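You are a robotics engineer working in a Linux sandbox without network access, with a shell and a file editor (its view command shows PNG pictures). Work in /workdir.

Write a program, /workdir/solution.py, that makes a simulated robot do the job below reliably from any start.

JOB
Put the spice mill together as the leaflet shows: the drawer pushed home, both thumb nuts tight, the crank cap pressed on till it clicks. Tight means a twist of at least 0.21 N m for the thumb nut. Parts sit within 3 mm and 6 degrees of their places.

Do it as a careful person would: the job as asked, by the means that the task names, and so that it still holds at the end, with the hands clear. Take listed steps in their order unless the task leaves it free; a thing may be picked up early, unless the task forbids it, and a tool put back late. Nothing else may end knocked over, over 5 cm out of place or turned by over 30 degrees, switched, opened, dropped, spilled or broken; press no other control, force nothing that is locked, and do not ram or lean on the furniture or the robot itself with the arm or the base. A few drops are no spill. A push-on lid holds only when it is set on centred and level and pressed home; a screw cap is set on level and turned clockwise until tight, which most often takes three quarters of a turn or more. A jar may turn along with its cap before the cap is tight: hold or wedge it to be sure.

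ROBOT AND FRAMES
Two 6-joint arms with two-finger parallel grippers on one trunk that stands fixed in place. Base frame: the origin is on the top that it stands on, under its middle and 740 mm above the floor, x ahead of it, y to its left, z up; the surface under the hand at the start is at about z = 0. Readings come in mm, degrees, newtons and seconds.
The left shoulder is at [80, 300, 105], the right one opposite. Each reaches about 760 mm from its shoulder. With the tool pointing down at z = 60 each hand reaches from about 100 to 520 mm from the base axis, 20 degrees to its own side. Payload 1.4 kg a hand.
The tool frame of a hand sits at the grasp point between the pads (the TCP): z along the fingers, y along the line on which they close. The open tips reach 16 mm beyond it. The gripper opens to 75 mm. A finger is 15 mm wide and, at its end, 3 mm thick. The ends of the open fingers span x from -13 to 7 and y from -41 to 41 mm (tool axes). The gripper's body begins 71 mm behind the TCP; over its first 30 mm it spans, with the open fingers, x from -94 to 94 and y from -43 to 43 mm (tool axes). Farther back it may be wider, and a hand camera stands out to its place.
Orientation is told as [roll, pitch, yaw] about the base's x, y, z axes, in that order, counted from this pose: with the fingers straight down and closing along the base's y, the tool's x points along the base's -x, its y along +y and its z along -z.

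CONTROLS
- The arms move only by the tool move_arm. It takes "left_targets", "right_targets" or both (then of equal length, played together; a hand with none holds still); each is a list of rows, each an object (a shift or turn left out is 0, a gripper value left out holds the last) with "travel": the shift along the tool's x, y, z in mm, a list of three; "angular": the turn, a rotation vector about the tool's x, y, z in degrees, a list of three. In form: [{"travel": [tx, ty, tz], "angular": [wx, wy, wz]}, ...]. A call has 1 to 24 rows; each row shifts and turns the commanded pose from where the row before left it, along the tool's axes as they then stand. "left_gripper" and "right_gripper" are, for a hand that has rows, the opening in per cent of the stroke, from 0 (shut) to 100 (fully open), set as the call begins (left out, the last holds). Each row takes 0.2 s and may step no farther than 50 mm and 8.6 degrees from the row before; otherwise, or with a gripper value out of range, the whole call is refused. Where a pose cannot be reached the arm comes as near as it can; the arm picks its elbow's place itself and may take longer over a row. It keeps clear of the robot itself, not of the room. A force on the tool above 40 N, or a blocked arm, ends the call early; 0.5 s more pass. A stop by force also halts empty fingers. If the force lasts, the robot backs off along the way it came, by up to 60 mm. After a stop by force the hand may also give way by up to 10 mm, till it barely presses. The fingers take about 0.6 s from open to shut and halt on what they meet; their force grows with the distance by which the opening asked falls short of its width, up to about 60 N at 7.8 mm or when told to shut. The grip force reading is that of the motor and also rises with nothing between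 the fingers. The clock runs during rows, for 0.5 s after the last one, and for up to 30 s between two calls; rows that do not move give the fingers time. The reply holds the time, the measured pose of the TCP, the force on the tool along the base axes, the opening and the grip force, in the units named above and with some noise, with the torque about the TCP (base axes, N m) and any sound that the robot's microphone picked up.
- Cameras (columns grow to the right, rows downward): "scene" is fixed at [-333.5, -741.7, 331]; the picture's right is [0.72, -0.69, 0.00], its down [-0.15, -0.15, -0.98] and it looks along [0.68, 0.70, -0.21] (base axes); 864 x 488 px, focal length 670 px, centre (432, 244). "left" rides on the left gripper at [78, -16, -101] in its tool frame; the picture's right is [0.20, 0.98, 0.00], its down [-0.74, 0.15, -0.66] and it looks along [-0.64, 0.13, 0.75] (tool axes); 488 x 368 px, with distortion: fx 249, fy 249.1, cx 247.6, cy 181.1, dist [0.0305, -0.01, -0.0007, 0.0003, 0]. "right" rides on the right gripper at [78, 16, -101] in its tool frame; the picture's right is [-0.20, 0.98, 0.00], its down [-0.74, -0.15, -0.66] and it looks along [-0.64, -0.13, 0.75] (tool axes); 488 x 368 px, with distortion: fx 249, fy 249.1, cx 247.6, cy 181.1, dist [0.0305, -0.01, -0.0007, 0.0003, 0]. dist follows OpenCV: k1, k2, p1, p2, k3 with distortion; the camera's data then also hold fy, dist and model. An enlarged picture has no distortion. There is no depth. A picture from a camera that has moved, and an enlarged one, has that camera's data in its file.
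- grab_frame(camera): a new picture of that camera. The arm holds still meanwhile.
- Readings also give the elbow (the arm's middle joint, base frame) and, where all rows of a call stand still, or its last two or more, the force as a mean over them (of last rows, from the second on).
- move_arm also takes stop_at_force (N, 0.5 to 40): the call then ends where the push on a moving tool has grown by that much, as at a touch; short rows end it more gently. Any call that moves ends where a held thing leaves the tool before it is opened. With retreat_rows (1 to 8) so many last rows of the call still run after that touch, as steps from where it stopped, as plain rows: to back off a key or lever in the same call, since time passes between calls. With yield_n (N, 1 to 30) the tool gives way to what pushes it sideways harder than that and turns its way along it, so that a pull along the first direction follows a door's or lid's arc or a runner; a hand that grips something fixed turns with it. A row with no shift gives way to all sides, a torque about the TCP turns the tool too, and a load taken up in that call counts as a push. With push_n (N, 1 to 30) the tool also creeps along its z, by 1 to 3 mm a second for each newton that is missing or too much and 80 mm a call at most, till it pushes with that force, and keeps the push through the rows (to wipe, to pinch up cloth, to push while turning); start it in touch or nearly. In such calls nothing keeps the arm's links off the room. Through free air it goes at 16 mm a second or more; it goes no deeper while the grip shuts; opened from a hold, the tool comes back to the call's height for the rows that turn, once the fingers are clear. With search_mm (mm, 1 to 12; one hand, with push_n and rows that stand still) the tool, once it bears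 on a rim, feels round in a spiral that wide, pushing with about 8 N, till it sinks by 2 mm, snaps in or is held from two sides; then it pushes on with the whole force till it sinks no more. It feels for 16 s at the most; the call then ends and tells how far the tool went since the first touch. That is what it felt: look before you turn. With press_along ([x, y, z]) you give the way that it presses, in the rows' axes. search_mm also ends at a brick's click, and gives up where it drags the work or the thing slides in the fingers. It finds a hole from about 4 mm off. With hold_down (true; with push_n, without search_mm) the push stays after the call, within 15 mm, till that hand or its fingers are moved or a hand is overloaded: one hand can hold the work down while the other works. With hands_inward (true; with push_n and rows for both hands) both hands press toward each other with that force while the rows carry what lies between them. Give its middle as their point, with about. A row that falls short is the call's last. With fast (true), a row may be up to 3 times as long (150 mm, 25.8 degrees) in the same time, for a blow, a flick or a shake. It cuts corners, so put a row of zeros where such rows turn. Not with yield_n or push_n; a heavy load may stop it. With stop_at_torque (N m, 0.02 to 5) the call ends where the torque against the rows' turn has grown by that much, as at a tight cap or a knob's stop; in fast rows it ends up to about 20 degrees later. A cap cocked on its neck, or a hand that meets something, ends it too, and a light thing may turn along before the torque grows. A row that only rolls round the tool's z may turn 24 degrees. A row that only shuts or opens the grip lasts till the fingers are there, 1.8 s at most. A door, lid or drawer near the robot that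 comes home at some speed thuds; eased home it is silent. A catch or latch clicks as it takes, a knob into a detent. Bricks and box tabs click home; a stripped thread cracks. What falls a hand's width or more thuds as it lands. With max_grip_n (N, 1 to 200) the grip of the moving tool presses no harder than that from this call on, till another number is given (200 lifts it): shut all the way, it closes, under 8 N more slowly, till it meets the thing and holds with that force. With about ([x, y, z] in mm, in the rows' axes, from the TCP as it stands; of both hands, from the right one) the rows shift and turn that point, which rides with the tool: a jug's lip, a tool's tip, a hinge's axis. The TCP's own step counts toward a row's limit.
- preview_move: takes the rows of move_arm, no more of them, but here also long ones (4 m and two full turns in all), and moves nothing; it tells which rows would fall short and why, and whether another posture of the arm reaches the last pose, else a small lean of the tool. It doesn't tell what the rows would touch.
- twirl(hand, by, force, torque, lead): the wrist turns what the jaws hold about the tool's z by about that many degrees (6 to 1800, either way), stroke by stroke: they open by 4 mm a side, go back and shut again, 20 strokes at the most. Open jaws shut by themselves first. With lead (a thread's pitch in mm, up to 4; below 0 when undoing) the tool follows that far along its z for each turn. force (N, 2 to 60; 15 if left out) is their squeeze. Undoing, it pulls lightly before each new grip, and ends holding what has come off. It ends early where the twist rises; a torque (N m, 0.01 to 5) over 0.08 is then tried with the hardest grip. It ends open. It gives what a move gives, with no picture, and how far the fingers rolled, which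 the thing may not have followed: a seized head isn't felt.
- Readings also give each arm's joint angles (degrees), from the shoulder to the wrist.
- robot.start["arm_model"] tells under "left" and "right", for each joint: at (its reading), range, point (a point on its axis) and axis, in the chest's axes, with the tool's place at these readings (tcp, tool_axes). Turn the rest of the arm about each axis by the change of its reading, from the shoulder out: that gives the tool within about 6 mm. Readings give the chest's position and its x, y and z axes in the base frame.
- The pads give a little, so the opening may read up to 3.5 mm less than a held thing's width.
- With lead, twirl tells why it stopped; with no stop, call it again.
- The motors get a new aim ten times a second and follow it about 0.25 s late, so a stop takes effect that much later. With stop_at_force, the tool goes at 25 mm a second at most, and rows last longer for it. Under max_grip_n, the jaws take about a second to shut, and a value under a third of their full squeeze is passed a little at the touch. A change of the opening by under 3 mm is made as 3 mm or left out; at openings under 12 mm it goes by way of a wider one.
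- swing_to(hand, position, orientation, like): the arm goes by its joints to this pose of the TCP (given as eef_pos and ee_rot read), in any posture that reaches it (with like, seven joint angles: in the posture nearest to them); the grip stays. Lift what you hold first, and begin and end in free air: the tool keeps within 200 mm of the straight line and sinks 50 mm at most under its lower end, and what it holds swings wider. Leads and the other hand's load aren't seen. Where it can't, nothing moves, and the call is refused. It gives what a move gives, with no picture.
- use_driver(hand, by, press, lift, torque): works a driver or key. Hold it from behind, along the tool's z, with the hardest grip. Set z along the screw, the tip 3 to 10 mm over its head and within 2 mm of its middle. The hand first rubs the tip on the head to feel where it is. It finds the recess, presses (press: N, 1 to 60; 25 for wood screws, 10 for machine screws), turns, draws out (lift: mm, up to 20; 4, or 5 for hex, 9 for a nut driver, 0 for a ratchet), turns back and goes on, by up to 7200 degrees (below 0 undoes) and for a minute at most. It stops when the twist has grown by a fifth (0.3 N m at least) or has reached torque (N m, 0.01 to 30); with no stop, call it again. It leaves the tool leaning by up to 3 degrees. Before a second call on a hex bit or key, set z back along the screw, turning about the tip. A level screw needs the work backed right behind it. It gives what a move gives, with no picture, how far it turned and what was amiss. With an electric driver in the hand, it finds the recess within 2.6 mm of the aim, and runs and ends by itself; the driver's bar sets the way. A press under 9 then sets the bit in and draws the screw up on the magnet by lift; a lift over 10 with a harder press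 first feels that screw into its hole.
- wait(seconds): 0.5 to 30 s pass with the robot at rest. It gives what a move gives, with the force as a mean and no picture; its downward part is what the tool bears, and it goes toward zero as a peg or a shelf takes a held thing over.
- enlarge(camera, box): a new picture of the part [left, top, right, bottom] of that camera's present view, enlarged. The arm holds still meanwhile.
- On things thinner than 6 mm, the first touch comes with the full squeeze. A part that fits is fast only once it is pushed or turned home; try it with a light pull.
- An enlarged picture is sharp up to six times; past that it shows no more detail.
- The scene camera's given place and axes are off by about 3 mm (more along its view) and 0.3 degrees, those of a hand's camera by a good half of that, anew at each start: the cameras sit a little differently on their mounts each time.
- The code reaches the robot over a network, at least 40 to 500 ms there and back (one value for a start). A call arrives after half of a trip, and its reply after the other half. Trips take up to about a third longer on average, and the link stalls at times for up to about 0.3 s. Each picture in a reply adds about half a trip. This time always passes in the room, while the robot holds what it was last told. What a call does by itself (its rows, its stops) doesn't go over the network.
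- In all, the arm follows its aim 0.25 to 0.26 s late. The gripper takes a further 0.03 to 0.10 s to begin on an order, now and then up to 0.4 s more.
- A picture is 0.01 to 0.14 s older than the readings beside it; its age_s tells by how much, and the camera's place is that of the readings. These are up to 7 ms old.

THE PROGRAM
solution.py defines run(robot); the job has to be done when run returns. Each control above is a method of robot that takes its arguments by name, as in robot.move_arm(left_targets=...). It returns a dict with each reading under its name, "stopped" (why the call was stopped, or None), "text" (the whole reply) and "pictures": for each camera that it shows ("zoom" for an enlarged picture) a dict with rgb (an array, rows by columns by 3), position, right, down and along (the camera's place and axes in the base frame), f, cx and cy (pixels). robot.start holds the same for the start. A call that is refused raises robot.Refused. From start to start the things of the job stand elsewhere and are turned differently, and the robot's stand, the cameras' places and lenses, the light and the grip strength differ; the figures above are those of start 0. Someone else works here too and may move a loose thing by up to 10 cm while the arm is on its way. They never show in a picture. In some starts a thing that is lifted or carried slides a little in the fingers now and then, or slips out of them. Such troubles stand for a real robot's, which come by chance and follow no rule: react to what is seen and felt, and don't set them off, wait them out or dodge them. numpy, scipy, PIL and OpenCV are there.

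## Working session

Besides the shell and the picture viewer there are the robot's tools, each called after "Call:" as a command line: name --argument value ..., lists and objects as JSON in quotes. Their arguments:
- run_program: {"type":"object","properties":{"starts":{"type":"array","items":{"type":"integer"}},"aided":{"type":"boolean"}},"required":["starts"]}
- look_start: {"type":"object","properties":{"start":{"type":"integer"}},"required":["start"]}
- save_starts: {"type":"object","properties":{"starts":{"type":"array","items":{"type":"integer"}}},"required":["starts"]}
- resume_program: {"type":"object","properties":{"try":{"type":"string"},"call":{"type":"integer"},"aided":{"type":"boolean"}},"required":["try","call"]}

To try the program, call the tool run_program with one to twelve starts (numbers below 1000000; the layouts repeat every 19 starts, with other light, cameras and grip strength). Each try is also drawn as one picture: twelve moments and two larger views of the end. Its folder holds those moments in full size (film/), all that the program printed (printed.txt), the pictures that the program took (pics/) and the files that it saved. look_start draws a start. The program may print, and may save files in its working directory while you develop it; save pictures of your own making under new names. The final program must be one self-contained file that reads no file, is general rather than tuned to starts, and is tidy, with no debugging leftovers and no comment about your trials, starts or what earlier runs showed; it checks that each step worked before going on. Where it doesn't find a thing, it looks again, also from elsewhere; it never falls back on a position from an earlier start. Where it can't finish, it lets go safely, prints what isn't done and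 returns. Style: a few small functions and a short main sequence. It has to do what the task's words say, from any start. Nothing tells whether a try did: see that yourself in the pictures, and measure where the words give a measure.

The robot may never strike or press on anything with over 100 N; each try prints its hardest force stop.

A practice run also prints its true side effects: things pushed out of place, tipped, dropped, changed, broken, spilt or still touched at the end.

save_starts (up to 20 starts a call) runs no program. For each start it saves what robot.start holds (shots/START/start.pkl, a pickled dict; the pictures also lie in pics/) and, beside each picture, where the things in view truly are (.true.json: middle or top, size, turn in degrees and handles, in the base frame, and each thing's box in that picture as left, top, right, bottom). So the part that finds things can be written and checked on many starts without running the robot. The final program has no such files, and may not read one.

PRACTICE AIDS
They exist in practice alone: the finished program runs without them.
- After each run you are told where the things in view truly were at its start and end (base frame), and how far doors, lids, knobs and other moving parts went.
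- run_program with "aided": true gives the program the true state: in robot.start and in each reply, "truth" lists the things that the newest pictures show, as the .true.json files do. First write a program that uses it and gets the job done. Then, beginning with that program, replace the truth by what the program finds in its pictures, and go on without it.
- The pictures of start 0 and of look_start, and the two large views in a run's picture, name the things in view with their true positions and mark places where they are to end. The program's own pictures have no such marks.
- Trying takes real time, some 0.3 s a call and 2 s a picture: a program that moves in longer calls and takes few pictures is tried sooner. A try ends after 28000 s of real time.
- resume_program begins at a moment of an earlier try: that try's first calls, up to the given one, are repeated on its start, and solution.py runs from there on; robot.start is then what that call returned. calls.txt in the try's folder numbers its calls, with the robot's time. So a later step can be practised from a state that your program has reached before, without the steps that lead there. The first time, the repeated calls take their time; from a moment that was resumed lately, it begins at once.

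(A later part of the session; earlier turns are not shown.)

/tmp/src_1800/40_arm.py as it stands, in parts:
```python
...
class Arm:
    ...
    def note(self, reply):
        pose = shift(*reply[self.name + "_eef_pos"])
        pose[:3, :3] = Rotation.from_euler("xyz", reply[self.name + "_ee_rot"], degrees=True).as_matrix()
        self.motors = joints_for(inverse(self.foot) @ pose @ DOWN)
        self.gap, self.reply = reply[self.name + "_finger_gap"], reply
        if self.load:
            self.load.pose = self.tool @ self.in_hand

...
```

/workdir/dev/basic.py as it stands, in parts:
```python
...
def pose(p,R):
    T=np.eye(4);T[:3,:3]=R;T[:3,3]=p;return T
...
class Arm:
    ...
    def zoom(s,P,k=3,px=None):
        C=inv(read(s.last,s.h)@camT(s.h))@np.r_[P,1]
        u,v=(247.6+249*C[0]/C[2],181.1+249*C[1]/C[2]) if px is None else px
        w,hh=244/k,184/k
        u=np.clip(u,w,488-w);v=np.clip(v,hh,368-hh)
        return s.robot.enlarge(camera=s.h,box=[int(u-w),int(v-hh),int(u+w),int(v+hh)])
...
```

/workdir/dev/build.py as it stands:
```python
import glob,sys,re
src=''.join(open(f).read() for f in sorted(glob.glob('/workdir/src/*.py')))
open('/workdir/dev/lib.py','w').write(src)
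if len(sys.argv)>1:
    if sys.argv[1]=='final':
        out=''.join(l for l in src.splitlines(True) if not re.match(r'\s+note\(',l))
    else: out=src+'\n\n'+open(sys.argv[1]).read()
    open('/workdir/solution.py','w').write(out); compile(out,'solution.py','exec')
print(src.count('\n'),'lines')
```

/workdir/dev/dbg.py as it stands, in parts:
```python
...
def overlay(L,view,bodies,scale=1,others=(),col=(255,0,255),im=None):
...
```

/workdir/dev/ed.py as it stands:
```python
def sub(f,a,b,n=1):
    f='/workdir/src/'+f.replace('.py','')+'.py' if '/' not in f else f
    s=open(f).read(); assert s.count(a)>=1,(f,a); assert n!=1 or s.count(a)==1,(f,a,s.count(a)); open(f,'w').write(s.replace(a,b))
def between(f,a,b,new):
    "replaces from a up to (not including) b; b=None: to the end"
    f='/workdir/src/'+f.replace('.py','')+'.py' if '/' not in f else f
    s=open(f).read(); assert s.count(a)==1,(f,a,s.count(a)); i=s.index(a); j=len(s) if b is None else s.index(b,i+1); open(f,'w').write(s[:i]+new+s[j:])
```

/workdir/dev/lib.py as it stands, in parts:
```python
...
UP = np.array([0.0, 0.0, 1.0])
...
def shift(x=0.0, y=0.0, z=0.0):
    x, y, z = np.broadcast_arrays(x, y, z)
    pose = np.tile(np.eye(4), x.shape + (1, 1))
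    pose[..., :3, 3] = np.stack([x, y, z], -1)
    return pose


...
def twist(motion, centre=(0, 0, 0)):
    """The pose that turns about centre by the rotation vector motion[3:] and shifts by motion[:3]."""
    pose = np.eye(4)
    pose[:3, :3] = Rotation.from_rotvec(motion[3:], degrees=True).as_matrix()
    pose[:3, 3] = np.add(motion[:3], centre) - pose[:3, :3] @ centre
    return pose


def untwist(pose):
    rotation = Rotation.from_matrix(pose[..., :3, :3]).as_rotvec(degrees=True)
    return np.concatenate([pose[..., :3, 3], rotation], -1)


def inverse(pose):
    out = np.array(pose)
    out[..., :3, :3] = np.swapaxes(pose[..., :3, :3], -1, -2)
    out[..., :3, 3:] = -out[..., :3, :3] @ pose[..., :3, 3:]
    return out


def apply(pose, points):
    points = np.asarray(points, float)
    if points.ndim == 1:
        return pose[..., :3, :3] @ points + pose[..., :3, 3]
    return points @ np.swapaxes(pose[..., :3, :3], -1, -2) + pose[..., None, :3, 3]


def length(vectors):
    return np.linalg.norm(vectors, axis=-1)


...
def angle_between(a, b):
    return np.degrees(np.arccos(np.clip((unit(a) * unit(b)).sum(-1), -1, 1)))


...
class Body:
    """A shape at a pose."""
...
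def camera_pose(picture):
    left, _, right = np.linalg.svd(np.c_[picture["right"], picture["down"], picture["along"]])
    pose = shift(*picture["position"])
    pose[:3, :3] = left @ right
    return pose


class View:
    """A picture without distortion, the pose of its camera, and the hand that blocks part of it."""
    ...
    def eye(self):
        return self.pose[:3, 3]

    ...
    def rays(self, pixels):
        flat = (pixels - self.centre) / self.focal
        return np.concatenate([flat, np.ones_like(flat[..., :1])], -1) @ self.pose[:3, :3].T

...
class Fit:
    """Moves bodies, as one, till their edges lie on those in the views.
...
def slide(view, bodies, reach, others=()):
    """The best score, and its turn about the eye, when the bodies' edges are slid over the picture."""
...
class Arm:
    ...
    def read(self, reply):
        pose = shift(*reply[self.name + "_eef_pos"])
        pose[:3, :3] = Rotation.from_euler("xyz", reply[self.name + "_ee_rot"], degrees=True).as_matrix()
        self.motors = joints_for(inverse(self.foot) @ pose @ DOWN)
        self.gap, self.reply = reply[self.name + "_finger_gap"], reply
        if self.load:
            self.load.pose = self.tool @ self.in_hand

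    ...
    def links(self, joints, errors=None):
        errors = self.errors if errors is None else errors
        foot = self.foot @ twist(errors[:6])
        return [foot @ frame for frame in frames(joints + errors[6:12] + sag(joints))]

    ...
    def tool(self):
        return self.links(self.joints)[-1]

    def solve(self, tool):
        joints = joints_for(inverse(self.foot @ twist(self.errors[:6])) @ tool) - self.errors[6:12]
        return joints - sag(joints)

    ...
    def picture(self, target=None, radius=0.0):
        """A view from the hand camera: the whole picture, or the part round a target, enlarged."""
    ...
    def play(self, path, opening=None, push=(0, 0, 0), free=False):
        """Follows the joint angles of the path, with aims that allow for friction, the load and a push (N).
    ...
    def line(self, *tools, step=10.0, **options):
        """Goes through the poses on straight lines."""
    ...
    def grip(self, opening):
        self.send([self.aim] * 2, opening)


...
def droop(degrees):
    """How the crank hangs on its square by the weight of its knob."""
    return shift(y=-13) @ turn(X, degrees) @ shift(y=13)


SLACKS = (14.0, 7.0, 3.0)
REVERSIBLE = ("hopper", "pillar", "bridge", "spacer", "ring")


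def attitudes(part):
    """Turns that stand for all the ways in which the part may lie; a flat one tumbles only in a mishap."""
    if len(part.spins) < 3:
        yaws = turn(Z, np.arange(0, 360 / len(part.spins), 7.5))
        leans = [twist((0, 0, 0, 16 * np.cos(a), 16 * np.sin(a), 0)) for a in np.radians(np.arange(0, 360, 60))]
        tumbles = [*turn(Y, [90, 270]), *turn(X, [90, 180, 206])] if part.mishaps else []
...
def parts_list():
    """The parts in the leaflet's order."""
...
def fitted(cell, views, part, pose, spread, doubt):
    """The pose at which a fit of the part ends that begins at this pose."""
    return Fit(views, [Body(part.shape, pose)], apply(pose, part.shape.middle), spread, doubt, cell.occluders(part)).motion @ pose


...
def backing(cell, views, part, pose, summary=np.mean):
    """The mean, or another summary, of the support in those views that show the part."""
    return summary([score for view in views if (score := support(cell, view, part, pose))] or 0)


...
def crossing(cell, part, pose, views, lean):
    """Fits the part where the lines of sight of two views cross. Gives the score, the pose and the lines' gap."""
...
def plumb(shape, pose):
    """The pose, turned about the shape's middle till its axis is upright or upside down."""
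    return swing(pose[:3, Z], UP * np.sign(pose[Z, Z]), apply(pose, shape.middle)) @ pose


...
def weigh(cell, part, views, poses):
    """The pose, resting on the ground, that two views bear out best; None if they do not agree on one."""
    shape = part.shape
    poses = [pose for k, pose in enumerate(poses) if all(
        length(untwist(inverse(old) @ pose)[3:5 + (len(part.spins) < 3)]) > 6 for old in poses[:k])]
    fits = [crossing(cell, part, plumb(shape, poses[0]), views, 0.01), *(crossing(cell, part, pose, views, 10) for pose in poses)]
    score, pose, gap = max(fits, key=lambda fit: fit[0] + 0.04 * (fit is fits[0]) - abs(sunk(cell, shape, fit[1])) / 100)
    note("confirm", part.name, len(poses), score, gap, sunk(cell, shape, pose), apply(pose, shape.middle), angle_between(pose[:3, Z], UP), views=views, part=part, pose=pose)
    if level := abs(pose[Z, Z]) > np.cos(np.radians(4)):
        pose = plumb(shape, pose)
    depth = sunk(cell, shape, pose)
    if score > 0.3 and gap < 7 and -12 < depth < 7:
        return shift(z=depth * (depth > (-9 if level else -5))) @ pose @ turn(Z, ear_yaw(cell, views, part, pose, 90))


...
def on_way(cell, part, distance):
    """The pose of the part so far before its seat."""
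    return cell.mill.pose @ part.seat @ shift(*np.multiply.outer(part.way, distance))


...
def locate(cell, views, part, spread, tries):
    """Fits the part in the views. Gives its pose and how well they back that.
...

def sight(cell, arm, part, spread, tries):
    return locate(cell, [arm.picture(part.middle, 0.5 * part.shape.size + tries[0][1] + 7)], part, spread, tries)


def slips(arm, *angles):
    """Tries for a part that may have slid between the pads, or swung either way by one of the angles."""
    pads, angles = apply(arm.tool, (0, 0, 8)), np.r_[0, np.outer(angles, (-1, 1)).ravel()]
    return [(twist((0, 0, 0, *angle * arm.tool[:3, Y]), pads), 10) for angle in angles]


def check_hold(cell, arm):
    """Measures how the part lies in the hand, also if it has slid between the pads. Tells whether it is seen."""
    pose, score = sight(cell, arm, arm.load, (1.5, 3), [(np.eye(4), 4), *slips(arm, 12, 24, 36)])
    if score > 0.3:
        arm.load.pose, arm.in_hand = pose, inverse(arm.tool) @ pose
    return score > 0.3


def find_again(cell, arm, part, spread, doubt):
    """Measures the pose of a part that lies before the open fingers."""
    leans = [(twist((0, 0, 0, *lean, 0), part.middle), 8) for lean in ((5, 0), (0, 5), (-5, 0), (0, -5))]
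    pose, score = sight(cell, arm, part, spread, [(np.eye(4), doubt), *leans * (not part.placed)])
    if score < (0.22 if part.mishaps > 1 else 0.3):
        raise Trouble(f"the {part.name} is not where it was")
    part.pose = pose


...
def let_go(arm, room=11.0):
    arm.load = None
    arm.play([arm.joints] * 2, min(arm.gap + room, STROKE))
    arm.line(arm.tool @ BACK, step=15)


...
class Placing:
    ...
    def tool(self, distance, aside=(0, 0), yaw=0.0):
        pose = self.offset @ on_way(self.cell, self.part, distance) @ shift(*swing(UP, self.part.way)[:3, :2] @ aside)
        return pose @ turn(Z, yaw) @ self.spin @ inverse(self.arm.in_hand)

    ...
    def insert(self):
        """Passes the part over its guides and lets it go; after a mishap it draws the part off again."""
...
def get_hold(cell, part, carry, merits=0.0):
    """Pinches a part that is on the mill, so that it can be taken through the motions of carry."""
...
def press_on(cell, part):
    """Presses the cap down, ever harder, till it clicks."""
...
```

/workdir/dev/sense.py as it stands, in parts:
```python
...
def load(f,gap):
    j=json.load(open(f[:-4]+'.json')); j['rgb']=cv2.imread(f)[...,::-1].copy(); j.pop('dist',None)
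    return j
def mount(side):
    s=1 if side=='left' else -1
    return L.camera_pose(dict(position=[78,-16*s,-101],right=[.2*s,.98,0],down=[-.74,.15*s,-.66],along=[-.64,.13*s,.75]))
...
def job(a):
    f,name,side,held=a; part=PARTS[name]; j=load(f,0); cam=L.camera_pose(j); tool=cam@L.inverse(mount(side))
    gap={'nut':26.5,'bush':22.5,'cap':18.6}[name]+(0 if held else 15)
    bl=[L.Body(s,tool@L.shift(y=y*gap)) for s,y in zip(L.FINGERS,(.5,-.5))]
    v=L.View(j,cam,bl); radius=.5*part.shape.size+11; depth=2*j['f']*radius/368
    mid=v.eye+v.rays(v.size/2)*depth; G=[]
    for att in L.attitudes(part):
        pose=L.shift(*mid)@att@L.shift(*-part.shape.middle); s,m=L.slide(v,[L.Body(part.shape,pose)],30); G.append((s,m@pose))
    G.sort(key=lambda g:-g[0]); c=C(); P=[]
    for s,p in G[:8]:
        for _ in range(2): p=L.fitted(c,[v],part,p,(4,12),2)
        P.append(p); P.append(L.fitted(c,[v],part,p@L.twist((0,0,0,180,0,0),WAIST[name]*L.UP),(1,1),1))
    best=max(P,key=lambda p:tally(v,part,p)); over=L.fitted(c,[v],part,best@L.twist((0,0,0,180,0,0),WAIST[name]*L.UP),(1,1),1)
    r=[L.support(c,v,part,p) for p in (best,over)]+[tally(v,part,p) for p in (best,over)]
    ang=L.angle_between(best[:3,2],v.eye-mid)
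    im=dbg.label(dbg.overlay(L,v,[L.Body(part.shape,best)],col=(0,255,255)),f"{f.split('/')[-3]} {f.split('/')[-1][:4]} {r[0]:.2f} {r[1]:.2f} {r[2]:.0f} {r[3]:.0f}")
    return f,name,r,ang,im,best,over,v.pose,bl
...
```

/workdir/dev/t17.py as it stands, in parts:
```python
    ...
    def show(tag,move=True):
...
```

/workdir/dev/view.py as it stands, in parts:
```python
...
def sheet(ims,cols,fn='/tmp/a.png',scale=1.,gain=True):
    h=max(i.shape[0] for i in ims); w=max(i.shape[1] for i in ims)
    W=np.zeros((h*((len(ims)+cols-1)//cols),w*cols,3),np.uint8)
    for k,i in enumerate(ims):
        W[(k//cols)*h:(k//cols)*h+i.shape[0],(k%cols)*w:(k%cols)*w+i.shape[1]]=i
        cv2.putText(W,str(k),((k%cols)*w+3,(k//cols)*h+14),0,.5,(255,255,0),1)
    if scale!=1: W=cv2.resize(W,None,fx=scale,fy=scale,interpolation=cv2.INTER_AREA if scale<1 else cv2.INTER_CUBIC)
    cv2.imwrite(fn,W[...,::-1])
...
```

```bash
cd /workdir; cat > dev/droop.py <<'E'
import sys,glob,json,os; sys.path.insert(0,'/workdir/dev')
import numpy as np, cv2, lib as L, dbg
def one(d):
    fs=sorted(glob.glob(d+'/pics/*zoom.png'),key=lambda f:int(os.path.basename(f).split('_')[0]))[-2:]
    S=int(d.split('start')[-1]); M=L.shift(*dbg.MILLXY[S%19]); P=L.parts_list(); V=[]; ims=[]
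    fixed=[L.Body(L.MILL,M)]+[L.Body(p.shape,M@p.seat) for p in P if p.name in('burr','hopper','pillar','bridge','nut')]
    top=[L.Body(p.shape,M@p.seat@(L.droop(4) if p.name=='crank' else L.shift(z=1))) for p in P if p.name in('spacer','ring','crank','cap','shaft')]
    c=L.apply(M,(0,0,150))
    for f in fs:
        j=json.load(open(f[:-4]+'.json')); j['rgb']=cv2.imread(f)[...,::-1].copy(); v=L.View(j,L.camera_pose(j)); best=(0,None); p0=v.pose
        for roll in (-6,-3,0,3,6):
            v.pose=L.twist(np.r_[0,0,0,roll*p0[:3,2]],p0[:3,3])@p0
            s,m=L.slide(v,fixed+top,99); v.pose=L.inverse(m)@v.pose
            for dbt in (6,3,1.5):
                ft=L.Fit([v],fixed+(top if dbt>2 else []),c,(12,4),dbt,[] if dbt>2 else top); v.pose=L.inverse(ft.motion)@v.pose
            if ft.score>best[0]: best=(ft.score,v.pose)
        v.pose=best[1]; V.append(v)
    out=[]
    for b in top:
        if b.shape in (L.CRANK,L.CAP):
            p=next(p for p in P if p.shape is b.shape)
            for _ in range(3): b.pose=L.Fit(V,[b],b.pose[:3,3],(1.5,4),2,[o for o in fixed+top if o is not b]).motion@b.pose
            out.append(f"{p.name} {L.untwist(L.inverse(M@p.seat)@b.pose).round(1)}")
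    print(d,*out,flush=True)
    return [dbg.up(v,dbg.overlay(L,v,fixed+top,col=(0,255,255))) for v in V]
dbg.sheet([i for d in sys.argv[1:] for i in one(d)],4)
E
time python3 dev/droop.py runs/065_start109 runs/065_start116 runs/065_start106 runs/064_start114 runs/064_start115 runs/063_start112
```

```text
runs/065_start109 crank [ 0.2 -1.5  0.5  5.   1.7  0.5] cap [ 0.  -1.7  1.6  1.8 -0.3 -0.9]
runs/065_start116 crank [ 0.  -0.6  0.5  4.3 -0.7  0.6] cap [ 0.4 -1.2  1.6 -0.9 -0.8  0.1]
runs/065_start106 crank [ 0.1 -0.5  0.4  4.2  1.5 -1.3] cap [ 0.4 -0.8  1.1  1.8  1.7  0.1]
runs/064_start114 crank [-0.  -0.6 -0.   4.7  0.9  0.8] cap [-0.1 -0.7  1.   0.6 -0.4 -0.2]
runs/064_start115 crank [ 0.6 -0.8  0.6  5.3  0.4 -1. ] cap [ 0.4 -1.3  1.2  1.9  1.5  0.9]
runs/063_start112 crank [ 0.2 -1.   0.1  4.1  0.4  1.1] cap [ 0.6 -0.8  0.6  0.9 -0.1 -0.5]
real	3m6.200s
user	2m44.243s
sys	0m2.990s
```

View /tmp/a.png

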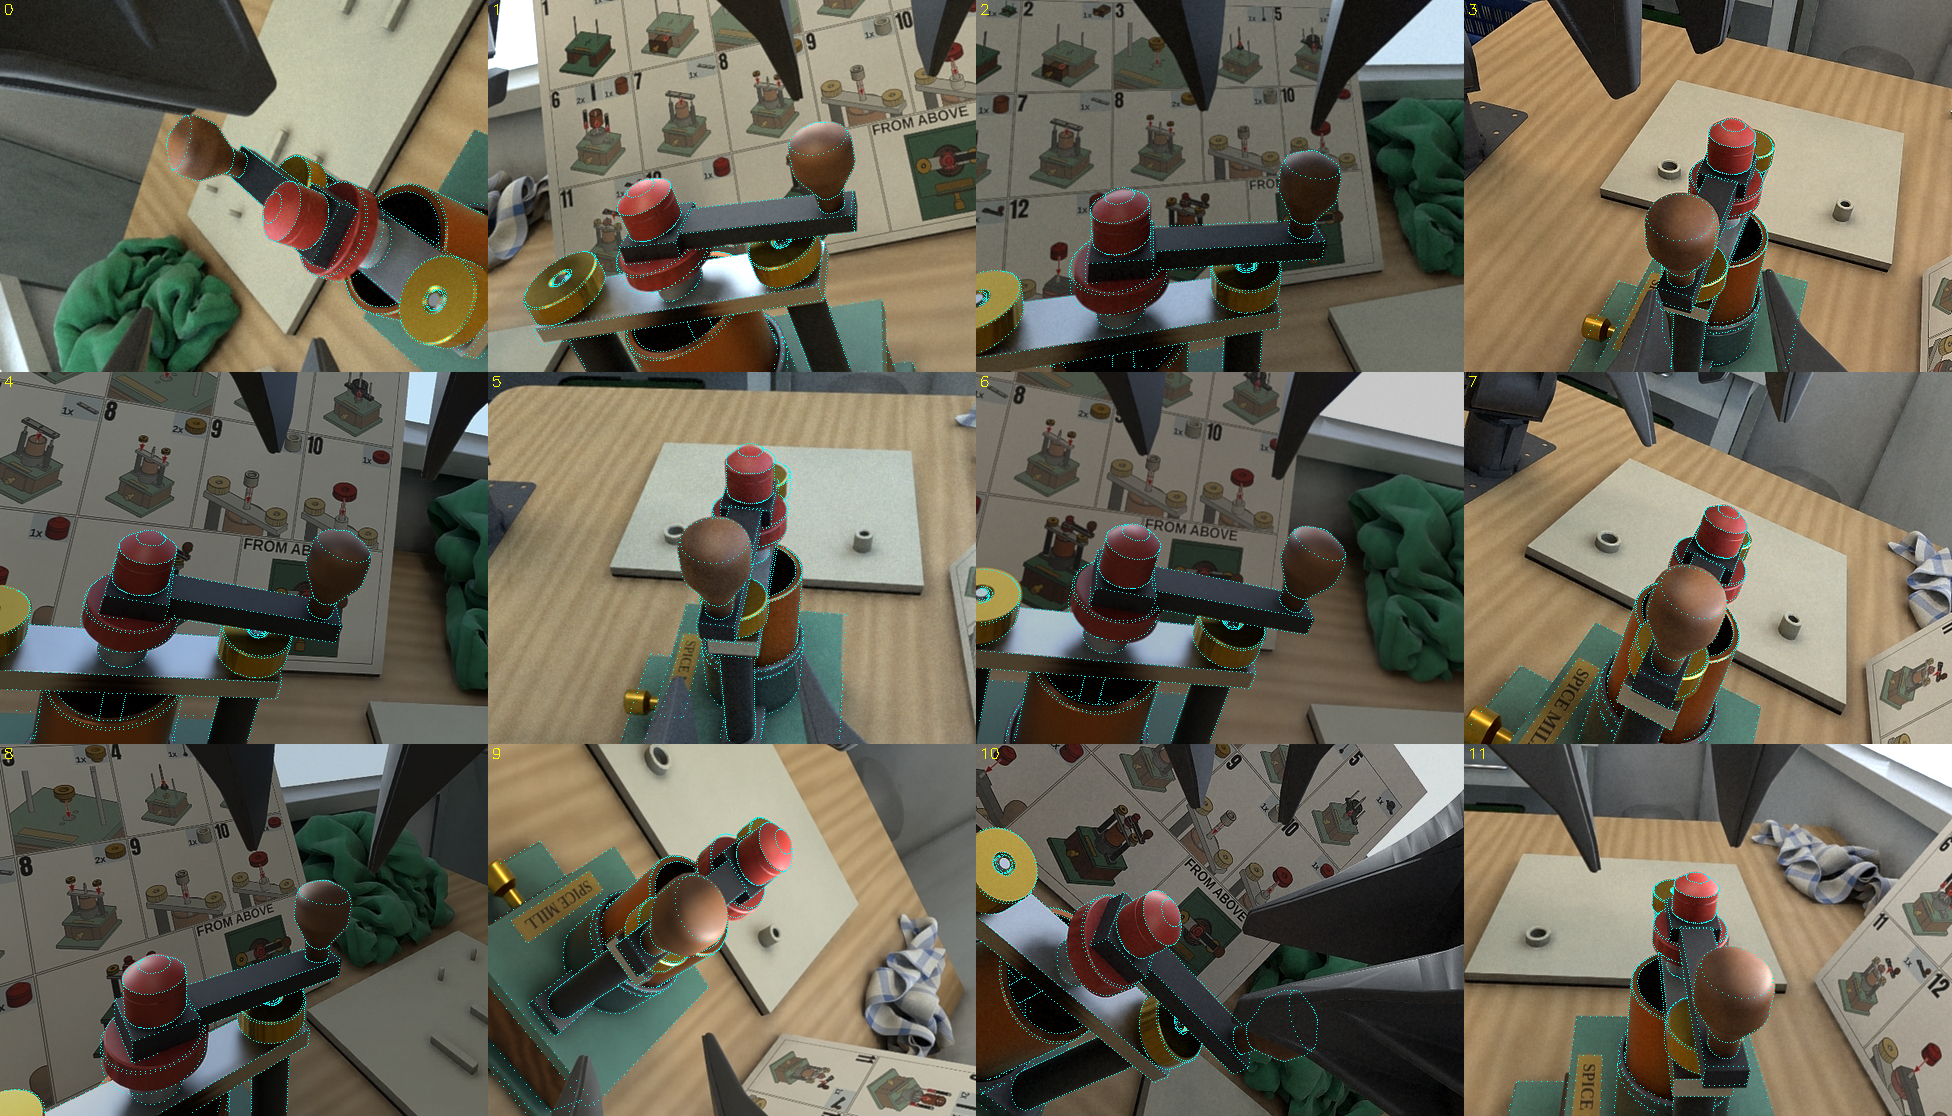

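```bash
cd /workdir; python3 - <<'E'
import sys; sys.path.insert(0,'dev')
from ed import *
sub('45_parts','''REVERSIBLE = ("hopper", "pillar", "bridge", "spacer", "ring")
''','''REVERSIBLE = ("hopper", "pillar", "bridge", "spacer", "ring")
WAISTS = {"bush": 12.5, "nut": 9.0, "cap": 6.5}  # turned over about this height, these parts look much the same


def turned_over(part, pose):
    """A list with the pose turned over, if the part may be mistaken for that; else an empty one."""
    return [pose @ twist((0, 0, 0, 180, 0, 0), WAISTS[part.name] * UP)] if part.name in WAISTS else []
''')
sub('65_survey','''    fits = [crossing(cell, part, plumb(shape, poses[0]), views, 0.01), *(crossing(cell, part, pose, views, 10) for pose in poses)]
''','''    poses += turned_over(part, poses[0])
    fits = [crossing(cell, part, plumb(shape, poses[0]), views, 0.01), *(crossing(cell, part, pose, views, 10) for pose in poses)]
''')
between('80_handle','def sight(cell','def slips','''def close_up(arm, part, doubt):
    return [arm.picture(part.middle, 0.5 * part.shape.size + doubt + 7)]


''')
between('80_handle','def check_hold(cell','def find_again','''def check_hold(cell, arm):
    """Measures how the part lies in the hand, and which way round, also if it has slid. Tells whether it is seen."""
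    part, views = arm.load, close_up(arm, arm.load, 4)
    pose, score = locate(cell, views, part, (1.5, 3), [(np.eye(4), 4), *slips(arm, 12, 24, 36)])
    for other in turned_over(part, pose):
        other = fitted(cell, views, part, other, (1.5, 3), 1.5)
        note("turned over", score, backing(cell, views, part, other))
        if backing(cell, views, part, other) > max(backing(cell, views, part, pose) + 0.08, 0.45):
            pose, score = other, backing(cell, views, part, other)
    if score > 0.3:
        part.pose, arm.in_hand = pose, inverse(arm.tool) @ pose
    return score > 0.3


''')
sub('80_handle','''sight(cell, arm, part, spread, [(np.eye(4), doubt), *leans * (not part.placed)])''','''locate(cell, close_up(arm, part, doubt), part, spread, [(np.eye(4), doubt), *leans * (not part.placed)])''')
E
grep -n "sight(" src/*.py; cat > dev/exp.py <<'E'
def hold():
    cap.pose=on_way(cell,cap,1); arm=get_hold(cell,cap,shift(z=[-2]),-30*cap.grasps[:,Z,Z]); return arm
def repress(end):
    arm=hold(); joints=arm.solve(shift(z=-1)@arm.tool)
    for f in (8,5,end): arm.play([joints]*3,push=-f*UP); print('   f',f,arm.reply[arm.name+'_force'],untwist(inverse(arm.links(joints)[-1])@arm.tool)[:3].round(1))
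    arm.load=None; arm.grip(arm.gap+15); print('   open',arm.reply[arm.name+'_force'],untwist(inverse(arm.links(joints)[-1])@arm.tool)[:3].round(1)); let_go(arm,0)
def lift():
    arm=hold(); arm.line(shift(z=2)@arm.tool); let_go(arm,15)
press_on(cell,cap); show('pressed')
lift(); show('lifted')
repress(2); show('re2')
lift(); show('lifted')
repress(0); show('re0')
repress(2); show('re2')
E
echo '{"state":"/workdir/runs/061_start27/state_s18.pkl"}' > dev/opts.json; python3 dev/build.py dev/t17.py
```

```text
2116 lines
```

Call:
resume_program --try "061_start27" --call 945 --aided true

```text
start 27: the program ran to its end; ended at 2088 s after 147 calls; force stops 0; side effects: none; picture: runs/066_start27/film.png
truly, at the start (base frame, mm): spice drawer middle [257.0, 170.0, 35.0], turned -79.0 degrees; brass bush middle [210.0, -37.0, 9.0], turned 72.0 degrees; burr shaft middle [507.0, 0.0, 78.0], turned -19.0 degrees; ring burr middle [483.0, 241.0, 28.0], turned -158.0 degrees; copper hopper middle [377.0, 167.0, 36.0], turned 94.0 degrees; black pillar middle [473.0, -510.0, 48.0], turned -90.0 degrees; black pillar middle [473.0, -570.0, 48.0], turned -90.0 degrees; bridge bar middle [273.0, -460.0, 24.0], turned -90.0 degrees; white spacer middle [420.0, -580.0, 19.0], turned 27.0 degrees; red grind ring middle [166.0, -594.0, 5.0], turned -82.0 degrees; mill crank middle [408.0, -450.0, 41.0], turned -90.0 degrees; thumb nut middle [350.0, -409.0, 19.0], turned 67.0 degrees; thumb nut middle [339.0, -501.0, 19.0], turned 138.0 degrees; red crank cap middle [508.0, -562.0, 21.0], turned -64.0 degrees; cream burr board middle [373.0, 110.0, 14.0], turned -90.0 degrees; cream parts board middle [373.0, -490.0, 13.0], turned -90.0 degrees
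truly, at the end (base frame, mm): spice drawer middle [360.0, -190.0, 35.0], turned -91.0 degrees; burr shaft middle [386.0, -190.0, 134.0], turned 3.0 degrees; ring burr middle [387.0, -191.0, 91.0], turned 90.0 degrees; copper hopper middle [387.0, -191.0, 128.0], turned 81.0 degrees; black pillar middle [386.0, -142.0, 116.0], turned -149.0 degrees; black pillar middle [387.0, -239.0, 116.0], turned -14.0 degrees; bridge bar middle [386.0, -190.0, 156.0], turned 90.0 degrees; white spacer middle [386.0, -191.0, 168.0], turned 100.0 degrees; red grind ring middle [386.0, -191.0, 179.0], turned 9.0 degrees; mill crank middle [388.0, -227.0, 202.0], turned -86.0 degrees; thumb nut middle [387.0, -142.0, 167.0], turned 66.0 degrees; thumb nut middle [387.0, -238.0, 167.0], turned 173.0 degrees; red crank cap middle [386.0, -191.0, 201.0], turned 69.0 degrees; mill body middle [370.0, -190.0, 87.0], turned -90.0 degrees; mill leaflet middle [649.0, -182.0, 133.0], turned -90.0 degrees; cream burr board middle [373.0, 110.0, 14.0], turned -90.0 degrees
truly, parts that move: brown carton back bottom flap turns from 90 (shut) to 0 (open) degrees: 0 at the start, 0 to 0 on the way, 0 at the end
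1851 s: the cap has clicked under 12 N
pressed 1826 crank [-0.5  0.2  0.4  3.5 -0.8  0.5] cap [ 0.2 -0.1  0.7  0.9 -0.6 -0. ] ring [ 0.2  0.1  0.4  4.  -1.   0.1] 
     shaft [0 0 0] t1 | spacer [0 0 1] t3 | ring [ 0 -1  0] t4 | crank [ 0 -2 -2] t4 y1 | cap [ 0 -1  1] t1 mill [370.0, -190.0] -90.0
lifted 1826 crank [-1.6 -0.1  0.3  4.  -0.4  3.4] cap [-1.3 -0.6  1.1  0.2 -1.  -0.1] ring [-0.8  0.1  0.8  4.4 -1.  -0.1] 
     shaft [0 0 0] t1 | spacer [0 0 1] t2 | ring [ 0 -1  0] t4 | crank [ 0 -2 -2] t4 y3 | cap [-2 -1  1] t1 mill [370.0, -190.0] -90.0
   f 8 [1.0, 0.6, 7.1] [ 0.4 -0.5  0.1]
   f 5 [-1.0, -0.3, 4.2] [-0.1 -0.6  0. ]
   f 2 [-0.7, -0.3, 1.8] [-0.4 -0.9 -0.4]
   open [-0.5, -0.7, -0.4] [ 0.6  0.8 -0.5]
re2 1826 crank [-1.  -0.2 -0.   4.   0.1  2.9] cap [-0.7 -0.7  1.   1.5 -1.1 -0.1] ring [-0.7 -0.6  0.7  5.3 -1.1 -0.5] 
     shaft [0 0 1] t1 | spacer [0 0 1] t4 | ring [ 0 -1  0] t5 | crank [ 0 -2 -2] t5 y3 | cap [ 0 -1  1] t1 mill [370.0, -190.0] -90.0
lifted 1826 crank [-0.8 -0.7  0.6  4.2 -1.3  2.7] cap [-0.9 -0.8  1.5  0.7 -0.6 -0.5] ring [-1.1 -0.6  1.4  4.4 -1.5  0.3] 
     shaft [0 0 1] t1 | spacer [0 0 1] t4 | ring [ 0 -1  0] t5 | crank [ 0 -2 -2] t5 y3 | cap [ 0 -1  1] t1 mill [370.0, -190.0] -90.0
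   f 8 [1.0, 1.6, 9.7] [ 0.4 -1.4  0.3]
   f 5 [0.1, 0.7, 5.9] [ 0.6  0.2 -0.1]
   f 0 [0.1, -0.2, 0.9] [-0.2 -0.6 -0.6]
   open [-0.7, 0.2, 0.3] [-0.3 -0.6 -0.5]
re0 1826 crank [-0.5 -0.6  0.5  4.5 -0.7  4.1] cap [-0.4 -0.6  1.2  1.6 -1.   0.1] ring [-0.6  0.   0.9  5.6 -0.2  0.1] 
     shaft [0 0 1] t1 | spacer [0 0 0] t1 | ring [ 0 -1  0] t5 | crank [ 2 -3 -2] t5 y4 | cap [ 0 -1  1] t1 mill [370.0, -190.0] -90.0
   f 8 [0.7, -0.1, 8.9] [ 0.4 -0.2  0.1]
   f 5 [-0.1, 1.0, 5.8] [ 0.  -1.1 -0.1]
   f 2 [-0.3, 0.1, 1.9] [ 0.2  0.1 -0.2]
   open [0.4, -0.5, 0.5] [ 1.1  0.3 -0.5]
re2 1826 crank [-0.3 -0.7  0.3  4.1 -1.7  3.3] cap [-0.3 -0.8  1.   1.4 -0.8 -0.4] ring [-0.4 -0.7  0.9  4.4 -1.4  0.6] 
     shaft [0 0 1] t1 | spacer [ 0 -1  1] t4 | ring [ 0 -1  0] t5 | crank [ 2 -2 -2] t5 y4 | cap [ 0 -1  1] t1 mill [370.0, -190.0] -90.0
```

```bash
cd /workdir; echo '{"skip":0}' > dev/opts.json; python3 dev/build.py final; python3 dev/lint.py; cat > dev/sense2.py <<'E'
import sys,pickle,types; sys.path.insert(0,'/workdir/dev'); sys.path.insert(0,'/workdir')
import numpy as np, solution as L, sense as S, lib
from multiprocessing import Pool
R=pickle.load(open('/tmp/sense.pkl','rb')); P={p.name:p for p in L.parts_list()}
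def job(r):
    f,name,sc,ang,best,over,cam=r; part=P[name]; j=S.load(f,0); out=[]
    side='right' if name!='bush' else 'left'; tool=cam@L.inverse(S.mount(side)); gap={'nut':26.5,'bush':22.5,'cap':18.6}[name]
    v=L.View(j,cam,[L.Body(s,tool@L.shift(y=y*gap)) for s,y in zip(L.FINGERS,(.5,-.5))])
    for start in (best,L.turned_over(part,best)[0]):
        part.pose=start; arm=types.SimpleNamespace(load=part,tool=tool,picture=lambda *a:v)
        ok=L.check_hold(S.C(),arm); out+=[ok,L.angle_between(part.pose[:3,2],best[:3,2]),L.length(part.middle-L.apply(best,part.shape.middle))]
    return f[14:],name,sc[0],out
with Pool(2) as p: O=p.map(job,R[:3]+R[3::2])
for o in O[:3]: print(o)
print(len(O),'kept',sum(o[3][1]<10 for o in O),'righted',sum(o[3][4]<10 for o in O))
for o in O:
    if o[3][1]>10 or o[3][4]>10 or o[3][5]>2.5: print(o[0],o[1],round(o[2],2),np.round(o[3],1))
# the survey's two views of the tilted nut
part=P['nut']; V=[]; B=[]
for n in (153,159):
    r=S.job((f'/workdir/runs/065_start102/pics/{n}_zoom.png','nut','right',False)); V.append(L.View(S.load(r[0],0),r[7])); B.append(r[5]); print(n,np.round(r[2],2),r[5][:3,2].round(2))
true=np.array([498,-420,10.])
for v,b in zip(V,B):
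    m=L.apply(b,part.shape.middle); ray=m-v.eye; s=(10-v.eye[2])/ray[2]; b[:3,3]+=v.eye+ray*s-m; d=L.shift(*true-L.apply(b,part.shape.middle)); v.pose=d@v.pose; b[:]=d@b
c=S.C(); c.ground=lambda p:np.zeros(p.shape[:-1])
for start in (B[0],L.turned_over(part,B[0])[0]):
    r=L.weigh(c,part,V,[start]); print(start[:3,2].round(2),'->',None if r is None else r[:3,2].round(2))
E
time OMP_NUM_THREADS=1 python3 dev/sense2.py
```

```text
2116 lines
unused def run
unused fn run
long []
('065_start102/pics/576_zoom.png', 'nut', np.float64(0.6111318770775304), [np.True_, np.float64(0.11556616688567166), np.float64(0.219634160369703), np.True_, np.float64(0.20544580844572716), np.float64(0.31684165566710387)])
('065_start102/pics/596_zoom.png', 'nut', np.float64(0.6280853441163605), [np.True_, np.float64(0.014885817273693105), np.float64(0.021307461923061426), np.True_, np.float64(0.06558043404409758), np.float64(0.03631875063121424)])
('065_start102/pics/600_zoom.png', 'nut', np.float64(0.6484919624812452), [np.True_, np.float64(0.01762957843775392), np.float64(0.03259015023962177), np.True_, np.float64(0.07240840148490077), np.float64(0.1745330343861082)])
82 kept 82 righted 45
052_start30/pics/634_zoom.png cap 0.33 [  1.    0.    0.2   0.  180.    4. ]
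053_start19/pics/290_zoom.png bush 0.59 [  1.    0.2   0.1   1.  179.1   8.4]
053_start19/pics/679_zoom.png nut 0.62 [  1.    0.    0.    1.  170.    3.1]
053_start19/pics/1032_zoom.png cap 0.66 [  1.   0.   0.   0. 180.   4.]
053_start20/pics/592_zoom.png cap 0.59 [  1.    0.    0.    1.  177.4   0.5]
055_start21/pics/271_zoom.png bush 0.61 [  1.    0.    0.1   0.  180.    8. ]
055_start24/pics/267_zoom.png bush 0.63 [  1.   0.   0.   0. 180.   8.]
055_start24/pics/597_zoom.png nut 0.61 [  1.    0.    0.1   0.  180.    4. ]
056_start21/pics/674_zoom.png nut 0.44 [  1.   0.   0.   0. 180.   4.]
056_start21/pics/723_zoom.png nut 0.29 [  0.   0.   0.   0. 180.   4.]
056_start21/pics/752_zoom.png nut 0.58 [  1.   0.   0.   0. 180.   4.]
056_start25/pics/631_zoom.png nut 0.64 [  1.    0.    0.    1.  169.2   2.8]
056_start25/pics/840_zoom.png cap 0.58 [  1.   0.   0.   0. 180.   4.]
056_start26/pics/723_zoom.png nut 0.69 [  1.    0.1   0.2   0.  180.    4. ]
056_start26/pics/959_zoom.png cap 0.32 [  1.   0.   0.   0. 180.   4.]
056_start28/pics/352_zoom.png bush 0.69 [  1.    0.    0.2   0.  180.    8. ]
056_start28/pics/952_zoom.png cap 0.34 [  1.    0.5   0.9   1.  172.    0.6]
057_start12/pics/558_zoom.png nut 0.66 [  1.    0.    0.    1.  174.8   2.8]
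057_start12/pics/841_zoom.png cap 0.63 [  1.   0.   0.   0. 180.   4.]
057_start28/pics/290_zoom.png bush 0.69 [  1.    0.    0.1   0.  180.    8. ]
057_start28/pics/627_zoom.png nut 0.69 [  1.    0.    0.1   1.  164.6   1.2]
057_start28/pics/854_zoom.png cap 0.66 [  1.    0.    0.    1.  177.3   0.8]
058_start13/pics/253_zoom.png bush 0.65 [  1.    0.    0.1   1.  171.3  15.4]
058_start13/pics/521_zoom.png nut 0.67 [  1.   0.   0.   0. 180.   4.]
058_start13/pics/553_zoom.png nut 0.67 [  1.   0.   0.   0. 180.   4.]
059_start14/pics/269_zoom.png bush 0.65 [  1.    0.2   0.3   0.  180.    8. ]
059_start14/pics/656_zoom.png nut 0.61 [  1.    0.1   0.1   0.  180.    4. ]
059_start14/pics/687_zoom.png nut 0.68 [  1.   0.   0.   0. 180.   4.]
059_start16/pics/590_zoom.png nut 0.64 [  1.   0.   0.   0. 180.   4.]
060_start18/pics/270_zoom.png bush 0.6 [  1.   0.   0.   0. 180.   8.]
060_start18/pics/620_zoom.png nut 0.7 [  1.   0.   0.   0. 180.   4.]
060_start3/pics/564_zoom.png nut 0.66 [  1.   0.   0.   0. 180.   4.]
060_start3/pics/595_zoom.png nut 0.65 [  1.   0.   0.   0. 180.   4.]
061_start23/pics/249_zoom.png bush 0.67 [  1.   0.   0.   0. 180.   8.]
061_start23/pics/536_zoom.png nut 0.75 [  1.    0.    0.1   0.  180.    4. ]
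061_start27/pics/649_zoom.png nut 0.69 [  1.   0.   0.   0. 180.   4.]
061_start27/pics/995_zoom.png cap 0.65 [  1.   0.   0.   0. 180.   4.]
153 [ 0.2   0.2  32.67 23.42] [ 0.35 -0.33 -0.88]
159 [ 0.24  0.2  32.61  3.45] [ 0.28 -0.75  0.6 ]
[ 0.35 -0.33 -0.88] -> None
[-0.35  0.33  0.88] -> None
real	0m34.947s
user	0m56.423s
sys	0m1.318s
```

```bash
cd /workdir; python3 - <<'E'
import sys; sys.path.insert(0,'dev')
from ed import *
between('80_handle','    for other in turned_over(part, pose):','    if score > 0.3:\n        part.pose, arm','''    for other in turned_over(part, part.pose):
        other, other_score = locate(cell, views, part, (1.5, 3), [(other @ inverse(part.pose), 4)])
        if other_score > max(score + 0.08, 0.45):
            pose, score = other, other_score
''')
s=open('dev/sense.py').read().replace("    mid=v.eye+v.rays(v.size/2)*depth;","    if not held: depth=(10-v.eye[2])/v.rays(v.size/2)[2]\n    mid=v.eye+v.rays(v.size/2)*depth;").replace("v=L.View(j,cam,bl)","v=L.View(j,cam,bl*held)").replace("pose)],30)","pose)],30 if held else 70)")
open('dev/sense.py','w').write(s)
E
python3 dev/build.py final; python3 dev/lint.py; time OMP_NUM_THREADS=1 python3 dev/sense2.py | cut -c1-200
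```

```text
2115 lines
unused def run
unused fn run
long []
('065_start102/pics/576_zoom.png', 'nut', np.float64(0.6111318770775304), [np.True_, np.float64(0.11556616688567166), np.float64(0.219634160369703), np.True_, np.float64(0.11556616689197913), np.float
('065_start102/pics/596_zoom.png', 'nut', np.float64(0.6280853441163605), [np.True_, np.float64(0.014885817273693105), np.float64(0.021307461923061426), np.True_, np.float64(0.01488581729817713), np.f
('065_start102/pics/600_zoom.png', 'nut', np.float64(0.6484919624812452), [np.True_, np.float64(0.01762957843775392), np.float64(0.03259015023962177), np.True_, np.float64(0.0176295784584274), np.floa
82 kept 82 righted 76
052_start30/pics/634_zoom.png cap 0.33 [  1.    0.    0.2   0.  180.    4. ]
053_start19/pics/290_zoom.png bush 0.59 [  1.    0.2   0.1   1.  179.1   8.4]
056_start21/pics/674_zoom.png nut 0.44 [  1.   0.   0.   0. 180.   4.]
056_start21/pics/723_zoom.png nut 0.29 [  0.   0.   0.   0. 180.   4.]
056_start26/pics/959_zoom.png cap 0.32 [  1.   0.   0.   0. 180.   4.]
056_start28/pics/952_zoom.png cap 0.34 [  1.    0.5   0.9   1.  172.    0.6]
153 [  0.68   0.4  140.37  91.13] [-0.05 -0.49  0.87]
159 [  0.66   0.43 144.66  94.7 ] [-0.06 -0.48  0.87]
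[-0.05 -0.49  0.87] -> [-0.06 -0.5   0.87]
[ 0.05  0.49 -0.87] -> [-0.06 -0.5   0.87]
real	0m34.144s
user	0m55.596s
sys	0m1.268s
```

```bash
cd /workdir; cp solution.py dev/final_3.py; grep -c "note(" solution.py
```

```text
0
```

Call:
run_program --starts '[121,107]'

```text
start 121: the program ran to its end; ended at 2355 s after 946 calls; force stops 0; side effects: none; picture: runs/067_start121/film.png
truly, at the start (base frame, mm): spice drawer middle [264.0, 361.0, 35.0], turned 63.0 degrees; brass bush middle [206.0, 259.0, 9.0], turned 141.0 degrees; burr shaft middle [477.0, 199.0, 78.0], turned -149.0 degrees; ring burr middle [443.0, 416.0, 31.0], turned 100.0 degrees; copper hopper middle [405.0, 211.0, 36.0], turned -174.0 degrees; black pillar middle [481.0, -309.0, 48.0], turned -90.0 degrees; black pillar middle [481.0, -369.0, 48.0], turned -90.0 degrees; bridge bar middle [281.0, -259.0, 24.0], turned -90.0 degrees; white spacer middle [444.0, -352.0, 19.0], turned -127.0 degrees; red grind ring middle [232.0, -301.0, 14.0], turned -24.0 degrees; mill crank middle [416.0, -249.0, 41.0], turned -90.0 degrees; thumb nut middle [498.0, -420.0, 10.0], turned -9.0 degrees; thumb nut middle [365.0, -221.0, 19.0], turned 157.0 degrees; red crank cap middle [393.0, -111.0, 10.0], turned 162.0 degrees; cream parts board middle [381.0, -289.0, 13.0], turned -90.0 degrees; cream burr board middle [370.0, 316.0, 14.0], turned -93.0 degrees
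truly, at the end (base frame, mm): spice drawer middle [359.0, 9.0, 35.0], turned -89.0 degrees; brass bush middle [387.0, 10.0, 73.0], turned -19.0 degrees; burr shaft middle [386.0, 9.0, 134.0], turned -180.0 degrees; ring burr middle [387.0, 9.0, 91.0], turned 90.0 degrees; copper hopper middle [386.0, 9.0, 128.0], turned 140.0 degrees; black pillar middle [387.0, 58.0, 116.0], turned -82.0 degrees; black pillar middle [386.0, -39.0, 116.0], turned 10.0 degrees; bridge bar middle [386.0, 9.0, 156.0], turned -90.0 degrees; white spacer middle [386.0, 8.0, 168.0], turned -96.0 degrees; red grind ring middle [386.0, 7.0, 180.0], turned 168.0 degrees; mill crank middle [386.0, -29.0, 201.0], turned -90.0 degrees; thumb nut middle [387.0, -38.0, 167.0], turned 96.0 degrees; thumb nut middle [387.0, 58.0, 167.0], turned -175.0 degrees; red crank cap middle [386.0, 7.0, 201.0], turned 177.0 degrees; cream burr board middle [370.0, 316.0, 14.0], turned -93.0 degrees; cream parts board middle [381.0, -289.0, 13.0], turned -90.0 degrees
840 s: trouble with the burr: the burr has gone astray
1652 s: the nut resists with 0.40 N m
1876 s: the nut resists with 0.51 N m
1908 s: the nut resists with 0.54 N m
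2320 s: the cap has clicked under 9 N
The spice mill is put together.

start 107: the program ran to its end; ended at 1953 s after 923 calls; force stops 0; side effects: none; picture: runs/067_start107/film.png
truly, at the start (base frame, mm): spice drawer middle [319.0, 426.0, 35.0], turned 172.0 degrees; brass bush middle [218.0, 328.0, 9.0], turned -143.0 degrees; burr shaft middle [402.0, 254.0, 78.0], turned 39.0 degrees; ring burr middle [495.0, 491.0, 28.0], turned 18.0 degrees; copper hopper middle [418.0, 361.0, 36.0], turned 126.0 degrees; black pillar middle [478.0, -240.0, 48.0], turned -87.0 degrees; black pillar middle [481.0, -300.0, 48.0], turned -87.0 degrees; bridge bar middle [275.0, -199.0, 24.0], turned -87.0 degrees; white spacer middle [471.0, -172.0, 19.0], turned -118.0 degrees; red grind ring middle [231.0, -296.0, 14.0], turned -133.0 degrees; mill crank middle [410.0, -183.0, 41.0], turned -87.0 degrees; thumb nut middle [348.0, -302.0, 19.0], turned -2.0 degrees; thumb nut middle [318.0, -358.0, 10.0], turned -21.0 degrees; red crank cap middle [467.0, -135.0, 21.0], turned -163.0 degrees; cream parts board middle [377.0, -224.0, 13.0], turned -87.0 degrees; cream burr board middle [379.0, 361.0, 14.0], turned -92.0 degrees
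truly, at the end (base frame, mm): spice drawer middle [360.0, 60.0, 35.0], turned -90.0 degrees; brass bush middle [387.0, 60.0, 73.0], turned -130.0 degrees; burr shaft middle [386.0, 60.0, 134.0], turned 0.0 degrees; ring burr middle [386.0, 59.0, 91.0], turned -90.0 degrees; copper hopper middle [386.0, 59.0, 128.0], turned 31.0 degrees; black pillar middle [386.0, 12.0, 116.0], turned -35.0 degrees; black pillar middle [387.0, 108.0, 116.0], turned -164.0 degrees; bridge bar middle [386.0, 60.0, 156.0], turned -90.0 degrees; white spacer middle [386.0, 60.0, 167.0], turned -89.0 degrees; red grind ring middle [385.0, 59.0, 180.0], turned 95.0 degrees; mill crank middle [385.0, 22.0, 201.0], turned -90.0 degrees; thumb nut middle [387.0, 108.0, 167.0], turned 77.0 degrees; thumb nut middle [387.0, 12.0, 167.0], turned 94.0 degrees; red crank cap middle [385.0, 58.0, 201.0], turned -94.0 degrees; cream burr board middle [379.0, 361.0, 14.0], turned -92.0 degrees; cream parts board middle [377.0, -224.0, 13.0], turned -87.0 degrees
433 s: trouble with the bush: the bush is not where it was
1274 s: the nut resists with 0.38 N m
1480 s: the nut resists with 0.41 N m
1505 s: the nut resists with 0.44 N m
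1878 s: the cap has clicked under 15 N
The spice mill is put together.
```

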